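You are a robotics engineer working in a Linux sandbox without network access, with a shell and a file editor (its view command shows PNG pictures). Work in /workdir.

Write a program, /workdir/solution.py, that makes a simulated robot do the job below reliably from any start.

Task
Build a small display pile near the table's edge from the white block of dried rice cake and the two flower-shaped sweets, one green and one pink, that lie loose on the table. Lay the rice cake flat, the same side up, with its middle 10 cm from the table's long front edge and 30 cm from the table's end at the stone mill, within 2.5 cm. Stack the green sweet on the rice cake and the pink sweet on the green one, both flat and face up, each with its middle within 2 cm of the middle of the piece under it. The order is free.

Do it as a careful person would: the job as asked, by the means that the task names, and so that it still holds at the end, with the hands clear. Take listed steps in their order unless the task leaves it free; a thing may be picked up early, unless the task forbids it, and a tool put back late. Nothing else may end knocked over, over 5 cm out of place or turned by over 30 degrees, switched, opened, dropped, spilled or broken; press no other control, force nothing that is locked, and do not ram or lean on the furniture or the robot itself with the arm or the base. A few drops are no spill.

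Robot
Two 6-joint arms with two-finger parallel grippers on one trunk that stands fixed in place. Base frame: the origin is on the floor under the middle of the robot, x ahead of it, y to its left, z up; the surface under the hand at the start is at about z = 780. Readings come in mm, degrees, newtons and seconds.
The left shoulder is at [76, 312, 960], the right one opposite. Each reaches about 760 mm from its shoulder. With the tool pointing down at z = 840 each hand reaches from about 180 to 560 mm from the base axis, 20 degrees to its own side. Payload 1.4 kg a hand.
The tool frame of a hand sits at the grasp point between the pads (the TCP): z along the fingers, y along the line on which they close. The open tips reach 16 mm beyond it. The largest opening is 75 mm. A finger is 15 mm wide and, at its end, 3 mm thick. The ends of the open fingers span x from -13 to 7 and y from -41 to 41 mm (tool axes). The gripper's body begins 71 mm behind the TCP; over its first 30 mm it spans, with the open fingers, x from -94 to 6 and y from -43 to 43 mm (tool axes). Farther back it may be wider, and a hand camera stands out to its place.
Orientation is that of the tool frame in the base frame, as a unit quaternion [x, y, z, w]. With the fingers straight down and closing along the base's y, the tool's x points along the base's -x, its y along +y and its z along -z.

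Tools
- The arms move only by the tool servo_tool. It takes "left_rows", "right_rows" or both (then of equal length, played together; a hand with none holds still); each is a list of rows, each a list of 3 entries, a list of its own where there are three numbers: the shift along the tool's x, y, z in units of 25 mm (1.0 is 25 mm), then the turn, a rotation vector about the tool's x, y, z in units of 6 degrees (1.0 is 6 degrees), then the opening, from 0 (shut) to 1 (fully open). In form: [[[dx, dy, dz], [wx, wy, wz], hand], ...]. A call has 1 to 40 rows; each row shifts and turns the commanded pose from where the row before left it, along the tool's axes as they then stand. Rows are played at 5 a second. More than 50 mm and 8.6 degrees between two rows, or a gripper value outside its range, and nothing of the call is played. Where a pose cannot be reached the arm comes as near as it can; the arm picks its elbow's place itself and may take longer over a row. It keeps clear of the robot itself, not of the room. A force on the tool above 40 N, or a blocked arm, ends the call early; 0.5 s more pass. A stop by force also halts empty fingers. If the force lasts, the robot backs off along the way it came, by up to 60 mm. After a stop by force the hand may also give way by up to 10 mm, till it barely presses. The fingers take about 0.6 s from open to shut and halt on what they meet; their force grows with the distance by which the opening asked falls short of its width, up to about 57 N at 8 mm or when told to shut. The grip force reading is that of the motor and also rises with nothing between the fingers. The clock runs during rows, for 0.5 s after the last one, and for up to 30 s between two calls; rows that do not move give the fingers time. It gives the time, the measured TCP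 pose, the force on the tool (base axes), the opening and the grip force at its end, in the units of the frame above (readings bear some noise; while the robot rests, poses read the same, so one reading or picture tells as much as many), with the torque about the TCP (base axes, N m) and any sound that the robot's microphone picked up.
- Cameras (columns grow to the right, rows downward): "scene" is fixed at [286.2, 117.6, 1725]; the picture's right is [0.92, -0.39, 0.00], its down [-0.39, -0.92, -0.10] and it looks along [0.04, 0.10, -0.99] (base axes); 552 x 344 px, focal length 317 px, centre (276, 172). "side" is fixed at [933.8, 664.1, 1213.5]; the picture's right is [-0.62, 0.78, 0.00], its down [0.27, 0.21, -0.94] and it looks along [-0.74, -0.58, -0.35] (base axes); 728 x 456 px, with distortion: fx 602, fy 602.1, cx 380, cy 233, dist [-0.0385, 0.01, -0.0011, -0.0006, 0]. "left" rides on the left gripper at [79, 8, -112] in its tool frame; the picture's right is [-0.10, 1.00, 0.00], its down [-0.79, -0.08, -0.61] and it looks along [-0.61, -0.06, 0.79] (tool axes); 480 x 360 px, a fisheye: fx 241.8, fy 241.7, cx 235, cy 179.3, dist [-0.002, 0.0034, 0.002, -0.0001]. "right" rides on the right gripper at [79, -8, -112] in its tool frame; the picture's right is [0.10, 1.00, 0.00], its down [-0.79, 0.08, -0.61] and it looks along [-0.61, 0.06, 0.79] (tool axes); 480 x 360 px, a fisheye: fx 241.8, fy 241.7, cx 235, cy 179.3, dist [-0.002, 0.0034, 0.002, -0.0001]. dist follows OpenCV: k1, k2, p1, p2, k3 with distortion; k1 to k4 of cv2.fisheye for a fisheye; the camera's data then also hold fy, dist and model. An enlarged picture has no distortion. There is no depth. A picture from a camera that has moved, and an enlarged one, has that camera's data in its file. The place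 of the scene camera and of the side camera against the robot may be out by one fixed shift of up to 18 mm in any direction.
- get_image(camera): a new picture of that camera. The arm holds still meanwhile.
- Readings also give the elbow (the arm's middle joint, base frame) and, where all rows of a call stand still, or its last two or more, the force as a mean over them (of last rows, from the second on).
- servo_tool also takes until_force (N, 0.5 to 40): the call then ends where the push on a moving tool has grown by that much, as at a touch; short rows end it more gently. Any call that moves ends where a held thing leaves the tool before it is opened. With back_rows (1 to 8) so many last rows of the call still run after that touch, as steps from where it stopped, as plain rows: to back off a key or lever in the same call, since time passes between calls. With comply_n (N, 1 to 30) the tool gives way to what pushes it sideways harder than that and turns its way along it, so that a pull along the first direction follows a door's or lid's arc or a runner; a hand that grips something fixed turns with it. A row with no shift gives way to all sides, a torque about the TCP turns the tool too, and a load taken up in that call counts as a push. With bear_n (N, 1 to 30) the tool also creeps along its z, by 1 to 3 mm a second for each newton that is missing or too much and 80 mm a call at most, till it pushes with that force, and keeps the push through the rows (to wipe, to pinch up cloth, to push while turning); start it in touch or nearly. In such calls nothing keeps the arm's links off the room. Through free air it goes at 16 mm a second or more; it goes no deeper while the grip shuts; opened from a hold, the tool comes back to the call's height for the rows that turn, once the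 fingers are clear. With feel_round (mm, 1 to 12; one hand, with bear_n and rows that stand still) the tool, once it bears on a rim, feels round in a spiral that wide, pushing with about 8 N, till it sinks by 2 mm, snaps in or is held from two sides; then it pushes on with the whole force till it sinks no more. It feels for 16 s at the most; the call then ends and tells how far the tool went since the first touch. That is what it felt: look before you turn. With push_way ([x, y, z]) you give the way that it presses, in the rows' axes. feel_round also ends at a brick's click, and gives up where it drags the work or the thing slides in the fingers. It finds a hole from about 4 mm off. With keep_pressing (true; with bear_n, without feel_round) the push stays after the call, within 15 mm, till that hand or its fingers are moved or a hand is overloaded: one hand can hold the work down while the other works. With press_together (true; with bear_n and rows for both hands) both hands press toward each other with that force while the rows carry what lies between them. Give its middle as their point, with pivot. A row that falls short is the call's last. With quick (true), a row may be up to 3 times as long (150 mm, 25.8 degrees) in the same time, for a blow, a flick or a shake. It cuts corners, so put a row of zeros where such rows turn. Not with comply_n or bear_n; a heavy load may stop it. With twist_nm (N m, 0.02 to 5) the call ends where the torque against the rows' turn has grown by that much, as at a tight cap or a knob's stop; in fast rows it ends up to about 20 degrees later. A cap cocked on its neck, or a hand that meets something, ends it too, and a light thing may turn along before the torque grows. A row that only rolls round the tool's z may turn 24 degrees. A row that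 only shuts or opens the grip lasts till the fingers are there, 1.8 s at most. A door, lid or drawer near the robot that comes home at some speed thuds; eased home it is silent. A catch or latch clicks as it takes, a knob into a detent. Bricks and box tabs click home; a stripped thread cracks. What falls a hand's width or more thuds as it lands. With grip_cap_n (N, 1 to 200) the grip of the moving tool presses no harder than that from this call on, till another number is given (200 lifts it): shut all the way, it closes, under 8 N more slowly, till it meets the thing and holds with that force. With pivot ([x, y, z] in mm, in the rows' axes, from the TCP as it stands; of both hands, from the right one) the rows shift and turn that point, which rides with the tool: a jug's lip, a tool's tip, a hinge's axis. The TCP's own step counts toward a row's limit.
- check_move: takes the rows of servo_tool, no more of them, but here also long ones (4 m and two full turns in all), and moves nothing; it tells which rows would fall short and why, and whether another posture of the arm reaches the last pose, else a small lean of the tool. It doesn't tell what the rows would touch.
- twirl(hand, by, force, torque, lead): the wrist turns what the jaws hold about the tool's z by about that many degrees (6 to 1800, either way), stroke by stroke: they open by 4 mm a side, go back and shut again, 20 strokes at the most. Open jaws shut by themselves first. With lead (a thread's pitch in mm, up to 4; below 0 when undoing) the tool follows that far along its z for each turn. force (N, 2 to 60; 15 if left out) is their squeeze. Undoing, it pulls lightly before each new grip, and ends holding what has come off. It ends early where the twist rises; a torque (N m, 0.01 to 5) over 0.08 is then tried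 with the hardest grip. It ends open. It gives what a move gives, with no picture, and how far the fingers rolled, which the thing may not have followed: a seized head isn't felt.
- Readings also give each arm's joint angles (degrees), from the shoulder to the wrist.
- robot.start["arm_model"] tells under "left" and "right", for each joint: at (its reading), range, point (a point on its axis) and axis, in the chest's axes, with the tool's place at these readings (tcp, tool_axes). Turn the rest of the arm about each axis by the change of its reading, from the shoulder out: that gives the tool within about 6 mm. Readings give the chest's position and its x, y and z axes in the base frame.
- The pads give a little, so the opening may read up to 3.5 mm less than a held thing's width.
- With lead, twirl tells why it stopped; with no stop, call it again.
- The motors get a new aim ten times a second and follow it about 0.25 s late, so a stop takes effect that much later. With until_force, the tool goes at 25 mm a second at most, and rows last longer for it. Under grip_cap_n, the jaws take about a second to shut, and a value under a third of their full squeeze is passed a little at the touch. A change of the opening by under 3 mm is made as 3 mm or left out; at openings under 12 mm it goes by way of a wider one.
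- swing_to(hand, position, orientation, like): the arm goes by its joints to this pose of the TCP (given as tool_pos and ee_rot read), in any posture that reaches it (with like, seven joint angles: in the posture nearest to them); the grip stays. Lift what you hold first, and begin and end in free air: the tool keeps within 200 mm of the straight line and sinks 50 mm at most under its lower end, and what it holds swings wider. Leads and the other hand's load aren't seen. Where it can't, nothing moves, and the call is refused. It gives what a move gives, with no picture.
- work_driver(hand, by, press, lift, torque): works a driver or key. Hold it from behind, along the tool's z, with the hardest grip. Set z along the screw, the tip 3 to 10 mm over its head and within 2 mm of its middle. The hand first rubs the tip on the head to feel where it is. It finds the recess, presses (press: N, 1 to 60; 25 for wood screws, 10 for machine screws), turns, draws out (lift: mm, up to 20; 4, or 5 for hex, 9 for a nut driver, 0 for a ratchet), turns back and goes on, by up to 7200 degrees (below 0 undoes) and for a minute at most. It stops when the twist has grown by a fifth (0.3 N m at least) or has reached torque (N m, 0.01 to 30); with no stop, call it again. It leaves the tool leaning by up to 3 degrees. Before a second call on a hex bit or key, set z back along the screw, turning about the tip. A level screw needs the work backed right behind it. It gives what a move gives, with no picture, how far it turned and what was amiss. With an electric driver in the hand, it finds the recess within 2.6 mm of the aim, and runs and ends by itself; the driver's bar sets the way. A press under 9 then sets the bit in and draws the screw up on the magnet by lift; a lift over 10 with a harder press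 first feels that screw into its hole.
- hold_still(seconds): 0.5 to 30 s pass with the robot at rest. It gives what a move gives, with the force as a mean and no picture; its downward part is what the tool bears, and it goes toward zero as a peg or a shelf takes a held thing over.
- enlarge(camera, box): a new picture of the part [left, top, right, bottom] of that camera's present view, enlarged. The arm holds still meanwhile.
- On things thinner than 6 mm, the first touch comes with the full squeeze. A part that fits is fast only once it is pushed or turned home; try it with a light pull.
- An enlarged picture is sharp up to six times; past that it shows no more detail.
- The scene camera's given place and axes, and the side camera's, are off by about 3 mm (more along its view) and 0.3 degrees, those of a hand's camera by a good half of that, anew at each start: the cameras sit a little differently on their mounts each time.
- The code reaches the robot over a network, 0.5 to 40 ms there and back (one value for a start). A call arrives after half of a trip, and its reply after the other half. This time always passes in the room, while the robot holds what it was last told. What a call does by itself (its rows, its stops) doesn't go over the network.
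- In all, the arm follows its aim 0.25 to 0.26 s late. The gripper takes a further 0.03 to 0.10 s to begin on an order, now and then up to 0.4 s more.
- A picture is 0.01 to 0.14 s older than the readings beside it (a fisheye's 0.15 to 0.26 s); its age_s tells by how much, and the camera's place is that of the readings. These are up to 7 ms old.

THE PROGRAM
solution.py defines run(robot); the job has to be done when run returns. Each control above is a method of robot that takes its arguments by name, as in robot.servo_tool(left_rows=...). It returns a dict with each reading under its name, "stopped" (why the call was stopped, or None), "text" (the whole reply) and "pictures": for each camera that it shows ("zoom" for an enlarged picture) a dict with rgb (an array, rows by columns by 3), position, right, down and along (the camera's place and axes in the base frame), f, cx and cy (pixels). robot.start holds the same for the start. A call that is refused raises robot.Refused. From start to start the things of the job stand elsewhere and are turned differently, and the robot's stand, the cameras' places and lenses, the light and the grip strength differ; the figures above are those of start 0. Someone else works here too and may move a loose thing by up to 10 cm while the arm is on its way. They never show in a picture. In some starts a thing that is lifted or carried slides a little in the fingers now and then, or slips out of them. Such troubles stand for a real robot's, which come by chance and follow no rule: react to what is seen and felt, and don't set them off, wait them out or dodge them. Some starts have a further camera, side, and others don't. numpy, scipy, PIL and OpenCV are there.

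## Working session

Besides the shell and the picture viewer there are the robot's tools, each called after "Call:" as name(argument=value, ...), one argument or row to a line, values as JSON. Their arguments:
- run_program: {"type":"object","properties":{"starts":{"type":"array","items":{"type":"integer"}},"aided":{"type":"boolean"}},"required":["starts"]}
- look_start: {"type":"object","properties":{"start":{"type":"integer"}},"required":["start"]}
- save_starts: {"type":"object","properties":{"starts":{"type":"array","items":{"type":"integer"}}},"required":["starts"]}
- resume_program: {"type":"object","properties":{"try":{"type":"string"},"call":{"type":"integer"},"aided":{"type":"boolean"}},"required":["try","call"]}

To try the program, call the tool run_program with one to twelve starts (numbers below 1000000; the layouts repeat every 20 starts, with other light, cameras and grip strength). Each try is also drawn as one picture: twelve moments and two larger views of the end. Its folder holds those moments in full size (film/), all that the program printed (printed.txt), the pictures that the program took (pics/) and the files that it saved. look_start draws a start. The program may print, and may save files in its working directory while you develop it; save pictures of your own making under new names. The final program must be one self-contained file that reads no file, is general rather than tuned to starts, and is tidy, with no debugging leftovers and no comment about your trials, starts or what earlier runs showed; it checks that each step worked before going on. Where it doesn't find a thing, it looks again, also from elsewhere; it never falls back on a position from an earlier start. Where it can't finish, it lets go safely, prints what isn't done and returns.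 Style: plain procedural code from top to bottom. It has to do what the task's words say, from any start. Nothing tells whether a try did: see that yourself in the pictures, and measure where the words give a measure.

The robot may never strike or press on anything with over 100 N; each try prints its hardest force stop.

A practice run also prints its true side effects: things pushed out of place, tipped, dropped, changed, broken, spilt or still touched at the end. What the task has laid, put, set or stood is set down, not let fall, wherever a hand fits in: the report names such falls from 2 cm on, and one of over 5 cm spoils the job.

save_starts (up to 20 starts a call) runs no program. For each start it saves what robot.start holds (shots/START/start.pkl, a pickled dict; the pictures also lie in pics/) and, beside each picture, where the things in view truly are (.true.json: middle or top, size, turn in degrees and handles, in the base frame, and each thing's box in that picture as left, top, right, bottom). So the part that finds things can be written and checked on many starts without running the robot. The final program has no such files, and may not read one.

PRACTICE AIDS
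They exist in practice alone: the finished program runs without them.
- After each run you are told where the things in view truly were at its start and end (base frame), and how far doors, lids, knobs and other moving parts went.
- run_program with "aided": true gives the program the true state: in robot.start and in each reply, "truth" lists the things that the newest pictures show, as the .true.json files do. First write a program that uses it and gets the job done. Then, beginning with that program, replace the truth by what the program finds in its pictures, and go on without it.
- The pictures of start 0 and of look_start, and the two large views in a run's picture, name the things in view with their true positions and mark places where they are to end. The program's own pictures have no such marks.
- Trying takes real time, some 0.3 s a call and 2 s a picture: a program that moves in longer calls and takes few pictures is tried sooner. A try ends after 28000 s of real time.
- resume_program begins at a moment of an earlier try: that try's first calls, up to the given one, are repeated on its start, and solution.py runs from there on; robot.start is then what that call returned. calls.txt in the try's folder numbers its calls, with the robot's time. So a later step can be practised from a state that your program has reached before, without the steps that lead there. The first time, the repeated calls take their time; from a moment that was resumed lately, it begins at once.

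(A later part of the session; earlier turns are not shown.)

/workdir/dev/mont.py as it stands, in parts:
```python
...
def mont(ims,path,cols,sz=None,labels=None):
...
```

View /workdir/pics/a.png

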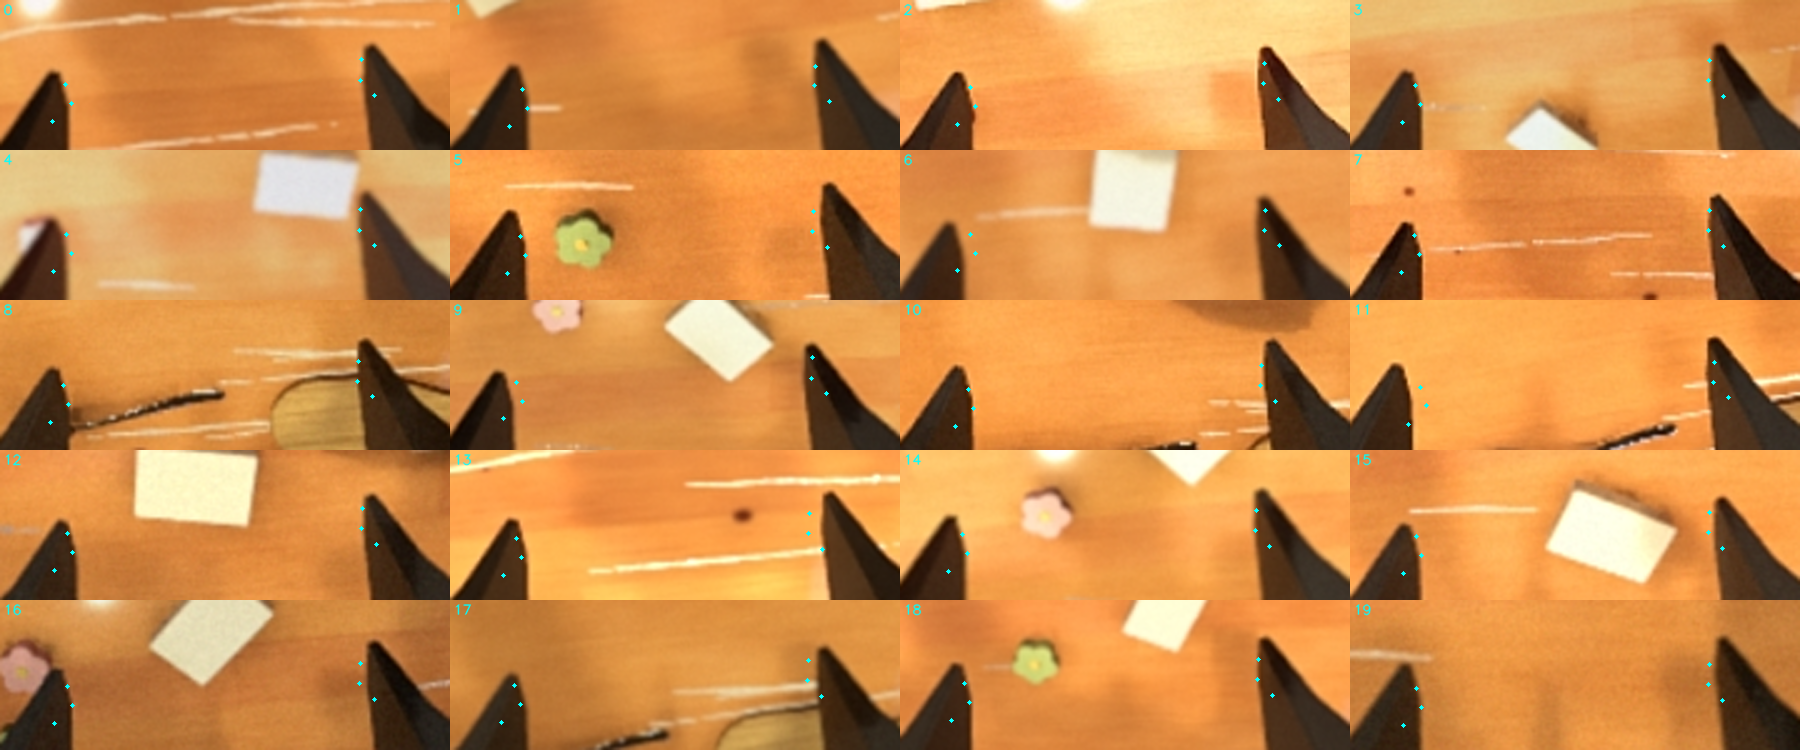

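```bash
cd /workdir && ls && cat dev/vis.py && cat solution.py
```

```text
dev
pics
runs
shots
solution.py
start0
summ.py
import cv2
import numpy as np
from scipy.spatial.transform import Rotation

TABLE_Z = 780.0
UP = np.array([0.0, 0.0, 1.0])
HEIGHT = {"cake": 15.0, "green": 12.0, "pink": 12.0}
SYMMETRY = {"cake": 180.0, "green": 72.0, "pink": 72.0}
PETAL_AT, PETAL_RADIUS, DOT_RADIUS = 9.3, 7.2, 3.5
BEVEL = 1.0


def turn(vector_deg):
    return Rotation.from_rotvec(vector_deg, degrees=True).as_matrix()


def turn_of(matrix):
    return Rotation.from_matrix(matrix).as_rotvec(degrees=True)


def unit(angles_deg):
    a = np.radians(angles_deg)
    return np.stack([np.cos(a), np.sin(a), 0 * a], -1)


def make_view(picture):
    view = dict(picture)
    u, _, v = np.linalg.svd(np.array([picture["right"], picture["down"], picture["along"]], float).T)
    view["axes"] = u @ v
    view["position"] = np.array(picture["position"], float)
    log = np.log(cv2.GaussianBlur(picture["rgb"].astype(np.float32), (0, 0), 0.8) + 10)
    view["tint"] = np.dstack([log[..., 0] - log[..., 1], log[..., 1] - log[..., 2], 0.25 * log.mean(2)])
    return view


def project(view, points):
    c = (points - view["position"]) @ view["axes"]
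    r = np.hypot(c[..., 0], c[..., 1]) + 1e-9
    k = view.get("dist", np.zeros(4))
    if view.get("model") == "fisheye":
        a = np.arctan2(r, c[..., 2])
        a = a * (1 + k[0] * a**2 + k[1] * a**4 + k[2] * a**6 + k[3] * a**8)
    else:
        a = np.minimum(r / np.maximum(c[..., 2], 1e-3), 2.0)
        a = a * (1 + k[0] * a**2 + k[1] * a**4)
    return c[..., :2] * (a / r)[..., None] * [view["f"], view.get("fy", view["f"])] + [view["cx"], view["cy"]]


def sample(image, pixels):
    grid = (pixels - 0.5).astype(np.float32).reshape(-1, pixels.shape[-2], 2)
    out = cv2.remap(image, grid, None, cv2.INTER_LINEAR, borderMode=cv2.BORDER_REPLICATE)
    return out.reshape(pixels.shape[:-1] + image.shape[2:])


def in_picture(view, pixels, margin=2):
    size = np.array(view["rgb"].shape[1::-1])
    return np.all((pixels > margin) & (pixels < size - margin), -1)


def outline(name):
    """Points and outward normals round a piece, in its own frame."""
    if name == "cake":
        points, normals = [], []
        for side, (out, half) in enumerate([(30, 18), (20, 28), (30, 18), (20, 28)]):
            along = np.linspace(-half, half, half + 1)[:, None]
            points.append(unit(90.0 * side) * out + unit(90.0 * side + 90) * along)
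            normals.append(unit(90.0 * side) + 0 * along)
        return np.vstack(points), np.vstack(normals)
    petals = np.repeat(np.arange(5) * 72.0, 17)
    normals = unit(petals + np.tile(np.linspace(-72, 72, 17), 5))
    return unit(petals) * PETAL_AT + normals * PETAL_RADIUS, normals


def edges(name, eye):
    """The edges of a piece that show from a point given in its frame: points and directions."""
    points, normals = outline(name)
    sight = eye - points
    facing = np.degrees(np.arctan2(np.sum(normals * sight, 1), sight[:, 2]))
    slope = np.radians(np.where(facing < 0, -facing, np.minimum(45, 4 * facing)))[:, None]
    top = points + UP * HEIGHT[name] + BEVEL * (normals * (np.cos(slope) - 1) + UP * (np.sin(slope) - 1))
    rims = [(top, normals), ((points + 0.3 * BEVEL * (UP - normals))[facing > 8], normals[facing > 8])]
    if name != "cake":
        ring = unit(np.arange(0, 360, 24.0))
        rims.append((ring * DOT_RADIUS + UP * (HEIGHT[name] + 0.5), ring))
    return np.vstack([r[0] for r in rims]), np.cross(UP, np.vstack([r[1] for r in rims]))


def plan_grid(centre, half, step, z):
    """A square of points on a level plane; rows run along x, columns along y."""
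    ticks = np.arange(-half, half + step / 2, step)
    x, y = np.meshgrid(centre[0] + ticks, centre[1] + ticks, indexing="ij")
    return np.dstack([x, y, np.full_like(x, z)])


def candidates(view, name, foot, reach, step, count):
    """Likely poses of a piece near a place, from matching its outline in a plan view."""
    grid = plan_grid(foot, reach + 45, step, foot[2] + HEIGHT[name])
    pixels = project(view, grid)
    blur = max(0.3, 0.5 * np.linalg.norm(pixels[len(grid) // 2, len(grid) // 2] - pixels[len(grid) // 2, len(grid) // 2 + 1]))
    plan = sample(cv2.GaussianBlur(view["tint"], (0, 0), blur), pixels)
    gx, gy = np.gradient(plan, step, axis=(0, 1))
    xx, yy, xy = (gx * gx).sum(2), (gy * gy).sum(2), (gx * gy).sum(2)
    weight = in_picture(view, pixels) / (xx + yy + 0.025**2)
    field = [cv2.GaussianBlur((f * weight).astype(np.float32), (0, 0), 0.8 / step) for f in (xx - yy, 2 * xy)]
    half = int(50 / step)
    eye = view["position"] - foot
    best, best_yaw = np.full(grid.shape[:2], -1.0), np.zeros(grid.shape[:2])
    for yaw in np.arange(0, SYMMETRY[name], 6.0):
        spin = turn(UP * yaw)
        points, directions = edges(name, eye @ spin)
        points = points @ spin.T
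        points += (eye - points) * (HEIGHT[name] - points[:, 2:]) / (eye[2] - points[:, 2:])
        cells = np.clip(np.round(points[:, :2] / step).astype(int), -half, half) + half
        d = directions @ spin.T
        score = 0
        for f, w in zip(field, (d[:, 1]**2 - d[:, 0]**2, -2 * d[:, 0] * d[:, 1])):
            kernel = np.zeros((2 * half + 1, 2 * half + 1), np.float32)
            np.add.at(kernel, tuple(cells.T), w / len(w))
            score = score + cv2.filter2D(f, -1, kernel, borderType=cv2.BORDER_CONSTANT)
        best_yaw[score > best] = yaw
        best = np.maximum(best, score)
    best[np.linalg.norm(grid[..., :2] - foot[:2], axis=2) > reach] = -1
    found = []
    for _ in range(count):
        i, j = np.unravel_index(best.argmax(), best.shape)
        found.append((grid[i, j] - UP * HEIGHT[name], turn(UP * best_yaw[i, j]),best[i,j]))
        best[np.linalg.norm(grid - grid[i, j], axis=2) < 6] = -1
    return found


def fit_piece(view, name, foot, axes, lean=4.0, rise=15.0):
    """Pull a piece's model onto the edges in a picture; lean and rise say how far it may stray."""
    first_z, first_up = foot[2], axes[:, 2]
    scale = view["f"] / np.linalg.norm(foot - view["position"])
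    tint = cv2.GaussianBlur(view["tint"], (0, 0), max(0.3, 0.15 * scale))
    for width in (3.0, 2.5, 2.0, 1.5, 1.2, 1.0, 0.8, 0.6, 0.6):
        points, directions = edges(name, (view["position"] - foot) @ axes)
        arms = points @ axes.T
        pixels = project(view, foot + arms)
        along = project(view, foot + arms + 0.1 * directions @ axes.T) - pixels
        normals = along[:, ::-1] * [1, -1] / np.linalg.norm(along, axis=1, keepdims=True)
        span = max(1.2, width * scale)
        offsets = np.linspace(-1.5 * span, 1.5 * span, 31)
        lines = pixels[:, None] + offsets[:, None] * normals[:, None]
        across = sample(tint, lines + 0.7 * normals[:, None]) - sample(tint, lines - 0.7 * normals[:, None])
        side = 0.7 * normals[:, None, ::-1] * [1, -1]
        lengthwise = sample(tint, lines + side) - sample(tint, lines - side)
        strength = np.maximum(np.linalg.norm(across, axis=2) - np.linalg.norm(lengthwise, axis=2), 0)
        peak = (strength * np.exp(-0.5 * (offsets / span)**2)).argmax(1)
        near = strength**2 * (np.abs(offsets - offsets[peak, None]) <= max(1.0, 0.3 * scale)) + 1e-12
        shift = (near * offsets).sum(1) / near.sum(1)
        contrast = strength[np.arange(len(peak)), peak]
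        trust = contrast**2 / (contrast**2 + 0.02**2) * in_picture(view, pixels)
        moves = [np.broadcast_to(e, arms.shape) for e in np.eye(3)] + [np.radians(np.cross(e, arms)) for e in np.eye(3)]
        slopes = np.stack([((project(view, foot + arms + 0.1 * m) - pixels) * normals).sum(1) * 10 for m in moves], 1)
        noise = 0.5 + 0.25 * width * scale
        prior = np.diag([0.02, 0.02, 1 / rise, 1 / lean, 1 / lean, 0.05])**2
        back = np.r_[0, 0, first_z - foot[2], np.degrees(np.cross(axes[:, 2], first_up))[:2], 0]
        step = np.zeros(6)
        for k in range(4):
            miss = (shift - slopes @ step) / (span * (0.8 if k < 2 else 0.5))
            weights = trust / (1 + miss**2)**2 / noise**2 / 4
            step = np.linalg.solve(slopes.T @ (slopes * weights[:, None]) + prior, slopes.T @ (weights * shift) + prior @ back)
        foot, axes = foot + step[:3], turn(step[3:]) @ axes
    support = float(np.mean(trust * np.exp(-0.5 * ((shift - slopes @ step) / max(0.6, 0.35 * scale))**2)))
    rim = outline(name)[0]
    face = np.vstack([rim * 0.5, rim * 0.75]) + UP * HEIGHT[name]
    colour = np.median(sample(view["tint"], project(view, foot + face @ axes.T)), 0)
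    return {"name": name, "foot": foot, "axes": axes, "support": support, "colour": colour,"res":(shift - slopes @ step)/scale,"trust":trust}


def draw(view,piece,im=None,col=(0,255,255)):
    if im is None: im=(255*(view['rgb']/255.)**0.6).astype(np.uint8)
    P,_=edges(piece['name'],(view['position']-piece['foot'])@piece['axes'])
    for u in project(view,piece['foot']+P@piece['axes'].T): cv2.circle(im,tuple(np.round((u-.5)*8).astype(int)),9,col,-1,cv2.LINE_AA,3)
    return im
import numpy as np, pickle
from scipy.spatial.transform import Rotation as Rot
PINCH=np.array([-2.,0,10])
def pose(r,h): return np.array(r[h+'_tool_pos'],float), Rot.from_quat(r[h+'_ee_rot']).as_matrix()
DOWN=np.diag([-1.,1,-1])
def ori(yaw,tilt): return Rot.from_euler('z',yaw,degrees=True).as_matrix()@Rot.from_euler('y',-tilt,degrees=True).as_matrix()@DOWN
def px(p,X):
    c=np.array([p['right'],p['down'],p['along']])@(X-p['position'])
    if p.get('model')=='fisheye':
        r=np.hypot(*c[:2]); return c[:2]/r*np.arctan2(r,c[2])*p['f']+[p['cx'],p['cy']]
    return c[:2]/c[2]*p['f']+[p['cx'],p['cy']]
def run(robot):
    log=[]
    st={'r':robot.start}
    def go(h,p,R,g=1.0,step=35,hold=1,**k):
        p0,R0=pose(st['r'],h); p=np.array(p,float)
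        rv=Rot.from_matrix(R0.T@R).as_rotvec()
        n=int(max(1,np.ceil(np.linalg.norm(p-p0)/step),np.ceil(np.degrees(np.linalg.norm(rv))/7)))
        rows=[];Rc=R0
        for i in range(n):
            rows.append([list(Rc.T@(p-p0)/n/25),list(np.degrees(rv)/n/6),g]); Rc=Rc@Rot.from_rotvec(rv/n).as_matrix()
        rows+=[[[0,0,0],[0,0,0],g]]*hold
        r=robot.servo_tool(**{h+'_rows':rows},**k); st['r']=r
        q,Q=pose(r,h)
        print(h,'t',r['time'],'cmd',p.round(1),'err',(q-p).round(1),np.degrees(Rot.from_matrix(Q@R.T).as_rotvec()).round(1),'F',r[h+'_wrist_force'],r[h+'_joint angles'],r['stopped'])
        return r
    def snap(cam,tag,box=None):
        r=robot.get_image(camera=cam) if box is None else robot.enlarge(camera=cam,box=[int(b) for b in box])
        log.append(dict(cam=cam,tag=tag,zoom=box is not None,pic=r['pictures'][cam if box is None else 'zoom'],truth=r['truth'],read={k:v for k,v in st['r'].items() if k not in('pictures','text','arm_model')},keys=list(r)))
        return log[-1]
    def around(pic,X,half):
        u=px(pic,X);H,W=pic['rgb'].shape[:2]
        u=np.clip(u,half,[W-half,H-half]); return [*(u-half),*(u+half)]
    S={'left':1,'right':-1}
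    def park(h): 
        p,R=pose(st['r'],h)
        if p[2]<900: go(h,[p[0],p[1],930],R)
        go(h,[280,S[h]*520,1000],ori(S[h]*45,0))
    park('right');park('left')
    s=snap('scene','survey')
    def pcs(tr): return [t for t in tr if 'cake' in t['name'] or 'sweet' in t['name']]
    P=pcs(robot.start['truth'])
    strip=[t for t in robot.start['truth'] if 'strip' in t['name']][0]['top']
    goal=np.array([strip[0]-40,strip[1]-450,780.])
    for i,t in enumerate(P): snap('scene',f'piece{i}',around(s['pic'],np.array(t['centre']),32))
    go('right',goal+[-10,-130,230],ori(0,-5)); snap('right','end')
    go('right',goal+[30,-130,200],ori(-20,0)); snap('right','end')
    go('right',goal+[-30,-100,280],ori(0,-10)); snap('right','end')
    last='right'
    for i,t in enumerate(P):
        c=np.array(t['centre'])
        h='left' if c[1]>20 else 'right'
        if h!=last: park(last)
        last=h
        d=c[:2]-[60,S[h]*300]; az=np.degrees(np.arctan2(d[1],d[0])); rr=np.hypot(*d)
        per=180 if 'cake' in t['name'] else 36
        yaw=az+(t['yaw']-az+per/2)%per-per/2
        tilt=15 if rr<520 else 25
        if rr<350: tilt=8
        R=ori(yaw,tilt)
        for hh in (130,70,35):
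            go(h,c+[0,0,hh]-R@PINCH,R)
            if hh==130: continue
            s=snap(h,f'hover{i}_{hh}')
            now=pcs(s['truth'])
            now=[n for n in now if n['name']==t['name']]
            cc=min((np.array(n['centre']) for n in now),key=lambda x:np.linalg.norm(x-c)) if now else c
            snap(h,f'hover{i}_{hh}',around(s['pic'],cc,80))
        go(h,c+[0,0,120]-R@PINCH,R)
    park(last)
    snap('scene','final')
    pickle.dump(log,open('log.pkl','wb'))
```

```bash
cd /workdir && cat dev/t1.py dev/t2.py dev/mont.py dev/tc.py; ls runs runs/003_start0 runs/003_start0/pics | head -80; nproc
```

```text
import sys;sys.path.insert(0,'/workdir/dev')
from mont import *
from vis import *
import pickle,time
np.set_printoptions(suppress=True,linewidth=200)
S=[0,1,2,3,5,8,10,11,12,15,17,19]
ims=[];lab=[];out=[]
for s in S:
    L=pickle.load(open(f'/workdir/runs/003_start{s}/log.pkl','rb'))
    T0=[t for t in L[0]['truth'] if 'cake' in t['name'] or 'sweet' in t['name']]
    for e in L:
        if e['tag'].startswith('hover') and e['zoom']:
            i=int(e['tag'][5]);name=['cake','green','pink'][i]
            now=[t for t in e['truth'] if t['name']==T0[i]['name']]
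            t=min(now,key=lambda t:np.linalg.norm(np.array(t['centre'])-T0[i]['centre']))
            c=np.r_[t['centre'][:2],780.]
            v=make_view(e['pic']);t0=time.time()
            C=candidates(v,name,c,40,0.7,4)
            F=[fit_piece(v,name,a,b) for a,b,_ in C]
            k=int(np.argmax([f['support'] for f in F]));f=F[k]
            ims.append(draw(v,f));lab.append(f"{s} {e['tag'][5:]} {f['support']:.2f}")
            # true camera from the fit
            yaw=np.degrees(np.arctan2(f['axes'][1,0],f['axes'][0,0]));per=SYMMETRY[name]
            Rt=turn(UP*(yaw+(t['yaw']-yaw+per/2)%per-per/2))
            E=Rt@f['axes'].T
            h=e['cam'];tcp=np.array(e['read'][h+'_tool_pos']);Q=Rotation.from_quat(e['read'][h+'_ee_rot']).as_matrix()
            dt=c+E@(tcp-f['foot'])-tcp
            out.append(f"{s} {h[0]} {e['tag'][5:]} k{k} sc{C[k][2]:.2f} sup{f['support']:.2f} rotT {(Q.T@turn_of(E)).round(1)} dTCP {dt.round(1)} ab {f['colour'][:2].round(2)}")
print('\n'.join(out));print(time.time()-t0)
mont(ims,'/workdir/pics/a.png',12,(160,160),lab)
import sys;sys.path.insert(0,'/workdir/dev')
import vis
from vis import *
import pickle,time
np.set_printoptions(suppress=True,linewidth=200)
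S=[0,1,2,3,5,8,10,11,12,15,17,19]
D=[]
for s in S:
    L=pickle.load(open(f'/workdir/runs/003_start{s}/log.pkl','rb'))
    T0=[t for t in L[0]['truth'] if 'cake' in t['name'] or 'sweet' in t['name']]
    for e in L:
        if e['zoom']:
            i=int(e['tag'][5]);name=['cake','green','pink'][i]
            now=[t for t in e['truth'] if t['name']==T0[i]['name']]
            t=min(now,key=lambda t:np.linalg.norm(np.array(t['centre'])-T0[i]['centre']))
            c=np.r_[t['centre'][:2],780.]
            v=make_view(e['pic'])
            f=max([fit_piece(v,name,a,b) for a,b,_ in candidates(v,name,c,40,0.7,3)],key=lambda f:f['support'])
            if f['support']>0.6: D.append((s,e['tag'],e['cam'],v,f,c))
def ev(tag):
    out={}
    F=[fit_piece(v,f['name'],f['foot'],turn(UP*np.degrees(np.arctan2(f['axes'][1,0],f['axes'][0,0]))) if cam=='scene' else f['axes'],lean=0.3 if cam=='scene' else 4,rise=100) for s,t,cam,v,f,c in D]
    r=''
    for nm in('cake','green','pink'):
        h=[f for f,d in zip(F,D) if f['name']==nm and d[2]!='scene']
        z=[f['foot'][2]-780 for f,d in zip(F,D) if f['name']==nm and d[2]=='scene']
        r+=f" | {nm} sup {np.mean([f['support'] for f in h]):.3f} res {np.mean([np.minimum(np.abs(f['res']),.4).mean() for f in h]):.3f} handz {np.mean([f['foot'][2]-780 for f in h]):.1f} scenez {np.median(z):.1f}"
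    print(tag,r);return F
F=ev('base')
for nm in('green','pink'):
    R=np.array([f['res'][:85].reshape(5,17) for f,d in zip(F,D) if f['name']==nm and d[2]!='scene']);print(np.median(R,(0,1)).round(2))
    print('dot',np.median([f['res'][-15:] for f,d in zip(F,D) if f['name']==nm and d[2]!='scene']).round(2),'bottom',np.median(np.concatenate([f['res'][85:-15] for f,d in zip(F,D) if f['name']==nm and d[2]!='scene'])).round(2))
for s in S: print(s,[round(float(f['foot'][2]-780),1) for f,d in zip(F,D) if d[0]==s and d[2]=='scene'])
for b in(0.5,1.5,2): vis.BEVEL=b;ev(f'bevel{b}')
vis.BEVEL=1
for pa,pr in((9,7.5),(9.6,6.9),(8.7,7.8)): vis.PETAL_AT,vis.PETAL_RADIUS=pa,pr;ev(f'{pa},{pr}')
import cv2,numpy as np
def mont(ims,path,cols,sz=None,labels=None):
    out=[]
    for i,im in enumerate(ims):
        im=im[:,:,::-1].copy()
        if sz: im=cv2.resize(im,sz,interpolation=cv2.INTER_AREA)
        if labels: cv2.putText(im,str(labels[i]),(3,14),0,0.45,(255,255,0),1,cv2.LINE_AA)
        out.append(im)
    while len(out)%cols: out.append(out[0]*0)
    cv2.imwrite(path,np.vstack([np.hstack(out[j:j+cols]) for j in range(0,len(out),cols)]))
import pickle,json,numpy as np,cv2
from scipy.spatial.transform import Rotation as Rot
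from scipy.optimize import least_squares
def camR(p): 
    M=np.array([p['right'],p['down'],p['along']],float).T
    u,s,v=np.linalg.svd(M); return u@v
def proj(p,X,R=None,t=None):
    R=camR(p) if R is None else R; t=np.array(p['position']) if t is None else t
    c=(X-t)@R
    if p.get('model')=='fisheye':
        r=np.hypot(c[:,0],c[:,1]); th=np.arctan2(r,c[:,2]); k=p['dist']
        td=th*(1+k[0]*th**2+k[1]*th**4+k[2]*th**6+k[3]*th**8)
        a=c[:,:2]*(td/r)[:,None]
    else:
        a=c[:,:2]/c[:,2:]
        if 'dist' in p:
            k=p['dist'];r2=(a**2).sum(1);x,y=a.T
            g=1+k[0]*r2+k[1]*r2**2
            a=np.c_[x*g+2*k[2]*x*y+k[3]*(r2+2*x*x),y*g+k[2]*(r2+2*y*y)+2*k[3]*x*y]
    return a*[p['f'],p.get('fy',p['f'])]+[p['cx'],p['cy']]
def verts(t):
    s=np.array(t['size'])/2
    if 'sweet' in t['name']:
        a=np.linspace(0,2*np.pi,40); V=np.vstack([np.c_[16*np.cos(a),16*np.sin(a),0*a+z] for z in(-6,6)])
    elif 'tin' in t['name']:
        a=np.linspace(0,2*np.pi,40); V=np.vstack([np.c_[s[0]*np.cos(a),s[0]*np.sin(a),0*a+z] for z in(-s[2],s[2])])
    else: V=np.array([[i,j,k] for i in(-1,1) for j in (-1,1) for k in(-1,1)])*s
    return Rot.from_euler('z',t['yaw'],degrees=True).apply(V)+t['centre']
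def box(p,t,R=None,tt=None):
    u=proj(p,verts(t),R,tt); return np.r_[u.min(0),u.max(0)]
if __name__=='__main__':
  for i in range(20):
    s=pickle.load(open(f'shots/{i}/start.pkl','rb'))
    for cam in('scene','right','left'):
        p=s['pictures'][cam]
        T=[t for t in json.load(open(f'shots/{i}/pics/000_{cam}.true.json'))['things'] if 'box' in t and any(k in t['name'] for k in('sweet','cake','lid'))]
        if i<2: print(cam,[(t['name'][:8],(np.array(t['box'])-box(p,t)).round(1).tolist()) for t in T])
        if len(T)<3: continue
        R0=camR(p);t0=np.array(p['position'])
        def f(x):
            R=Rot.from_rotvec(np.radians(x[:3])).as_matrix()@R0
            r=np.concatenate([np.array(t['box'])-box(p,t,R,t0+x[3:]) for t in T]).reshape(-1,4)
            return np.r_[((r[:,:2]+r[:,2:])/2).ravel(),x[:3]/(0.5 if cam=='scene' else 6),x[3:]/20]
        o=least_squares(f,np.zeros(6))
        print(i,cam,len(T),o.x.round(1),np.abs(o.fun[:-6]).max().round(1))
runs:
002_start0
003_start0
003_start1
003_start10
003_start11
003_start12
003_start15
003_start17
003_start19
003_start2
003_start3
003_start5
003_start8

runs/003_start0:
calls.txt
film
film.png
log.pkl
pics
printed.txt
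solution.py

runs/003_start0/pics:
000_left.json
000_left.png
000_right.json
000_right.png
000_scene.json
000_scene.png
000_side.json
000_side.png
004_scene.json
004_scene.png
005_zoom.json
005_zoom.png
006_zoom.json
006_zoom.png
007_zoom.json
007_zoom.png
009_right.json
009_right.png
011_right.json
011_right.png
013_right.json
013_right.png
019_left.json
019_left.png
020_zoom.json
020_zoom.png
022_left.json
022_left.png
023_zoom.json
023_zoom.png
030_right.json
030_right.png
031_zoom.json
031_zoom.png
033_right.json
033_right.png
034_zoom.json
034_zoom.png
042_left.json
042_left.png
043_zoom.json
043_zoom.png
045_left.json
045_left.png
046_zoom.json
046_zoom.png
050_scene.json
050_scene.png
2
```

```bash
cd /workdir && cat > dev/v1.py <<'E'
import sys;sys.path.insert(0,'/workdir/dev')
from mont import *
import pickle
S=[0,1,2,3,5,8,10,11,12,15,17,19]
ims=[];lab=[]
for s in S:
    L=pickle.load(open(f'/workdir/runs/003_start{s}/log.pkl','rb'))
    ims.append(L[0]['pic']['rgb']);lab.append(s)
mont(ims,'/workdir/pics/a.png',3,(552,344),lab)
ims=[];lab=[]
for s in [0,10,11,17]:
    L=pickle.load(open(f'/workdir/runs/003_start{s}/log.pkl','rb'))
    for e in L:
        if e['tag']=='end': ims.append(e['pic']['rgb']);lab.append(s)
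mont(ims,'/workdir/pics/b.png',3,(480,360),lab)
E
python dev/v1.py; python - <<'E'
import pickle,pprint
s=pickle.load(open('/workdir/shots/0/start.pkl','rb'))
pprint.pprint(s['arm_model'],width=200)
print([k for k in s])
print({k:v for k,v in s['pictures']['left'].items() if k!='rgb'})
print({k:v for k,v in s['pictures']['scene'].items() if k!='rgb'})
E
```

```text
{'left': {'at': [-36.25, 23.95, 0.0, 81.71, 73.75, 90.51, -36.16],
          'axis': [[0.0, 0.0, -1.0], [-0.5913, 0.8065, 0.0], [0.0, 0.0, 0.0], [-0.5913, 0.8065, 0.0], [-0.5913, 0.8065, 0.0], [0.8064, 0.5913, 0.0102], [-0.003, -0.0133, 0.9999]],
          'point': [[60.0, 300.0, -40.9], [76.1, 311.8, 0.0], [76.1, 311.8, 0.0], [162.6, 375.2, 241.3], [365.9, 524.2, 232.9], [398.3, 548.1, 159.3], [366.6, 525.2, 123.6]],
          'range': [[-148.0, 173.0], [-88.0, 118.0], [0.0, 0.0], [2.0, 175.0], [-88.0, 88.0], [2.0, 178.0], [-118.0, 118.0]],
          'slides': [False, False, False, False, False, False, False],
          'tcp': [323.0, 526.9, -7.5],
          'tool_axes': [[-1.0, -0.0015, -0.003], [-0.0015, 0.9999, 0.0133], [0.003, 0.0133, -0.9999]]},
 'right': {'at': [30.55, 14.71, 0.0, 94.28, 70.62, 89.54, 30.47],
           'axis': [[0.0, 0.0, 1.0], [-0.5083, 0.8612, 0.0], [0.0, 0.0, 0.0], [-0.5083, 0.8612, 0.0], [-0.5083, 0.8612, 0.0], [-0.8612, -0.5083, -0.0069], [0.0018, 0.0104, -0.9999]],
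           'point': [[60.0, -300.0, -40.9], [77.2, -289.8, 0.0], [77.2, -289.8, 0.0], [134.9, -255.7, 255.3], [351.3, -128.1, 232.4], [385.7, -107.7, 158.6], [351.8, -127.5, 123.1]],
           'range': [[-148.0, 173.0], [-88.0, 118.0], [0.0, 0.0], [2.0, 175.0], [-88.0, 88.0], [2.0, 178.0], [-118.0, 118.0]],
           'slides': [False, False, False, False, False, False, False],
           'tcp': [308.0, -126.1, -8.0],
           'tool_axes': [[-1.0, -0.0014, -0.0019], [-0.0014, 0.9999, 0.0104], [0.0018, 0.0104, -0.9999]]}}
['stopped', 'text', 'time', 'left_tool_pos', 'left_ee_rot', 'left_wrist_force', 'left_moment', 'left_gripper_width', 'left_grip_force', 'left_joint angles', 'left_elbow', 'right_tool_pos', 'right_ee_rot', 'right_wrist_force', 'right_moment', 'right_gripper_width', 'right_grip_force', 'right_joint angles', 'right_elbow', 'chest position', 'chest axes', 'pictures', 'arm_model']
{'position': array([ 244.6,  533.1, 1064.3]), 'right': array([0.0958, 0.9953, 0.0136]), 'down': array([ 0.7853, -0.084 ,  0.6134]), 'along': array([ 0.6117, -0.0481, -0.7897]), 'f': 241.8, 'cx': 235.0, 'cy': 179.3, 'fy': 241.7, 'dist': array([-0.002 ,  0.0034,  0.002 , -0.0001]), 'model': 'fisheye', 'age_s': 0.236}
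{'position': array([ 286.2,  117.6, 1725. ]), 'right': array([ 0.9212, -0.389 ,  0.    ]), 'down': array([-0.3869, -0.9163, -0.1038]), 'along': array([ 0.0404,  0.0956, -0.9946]), 'f': 317.1, 'cx': 276.0, 'cy': 172.0, 'age_s': 0.103}
```

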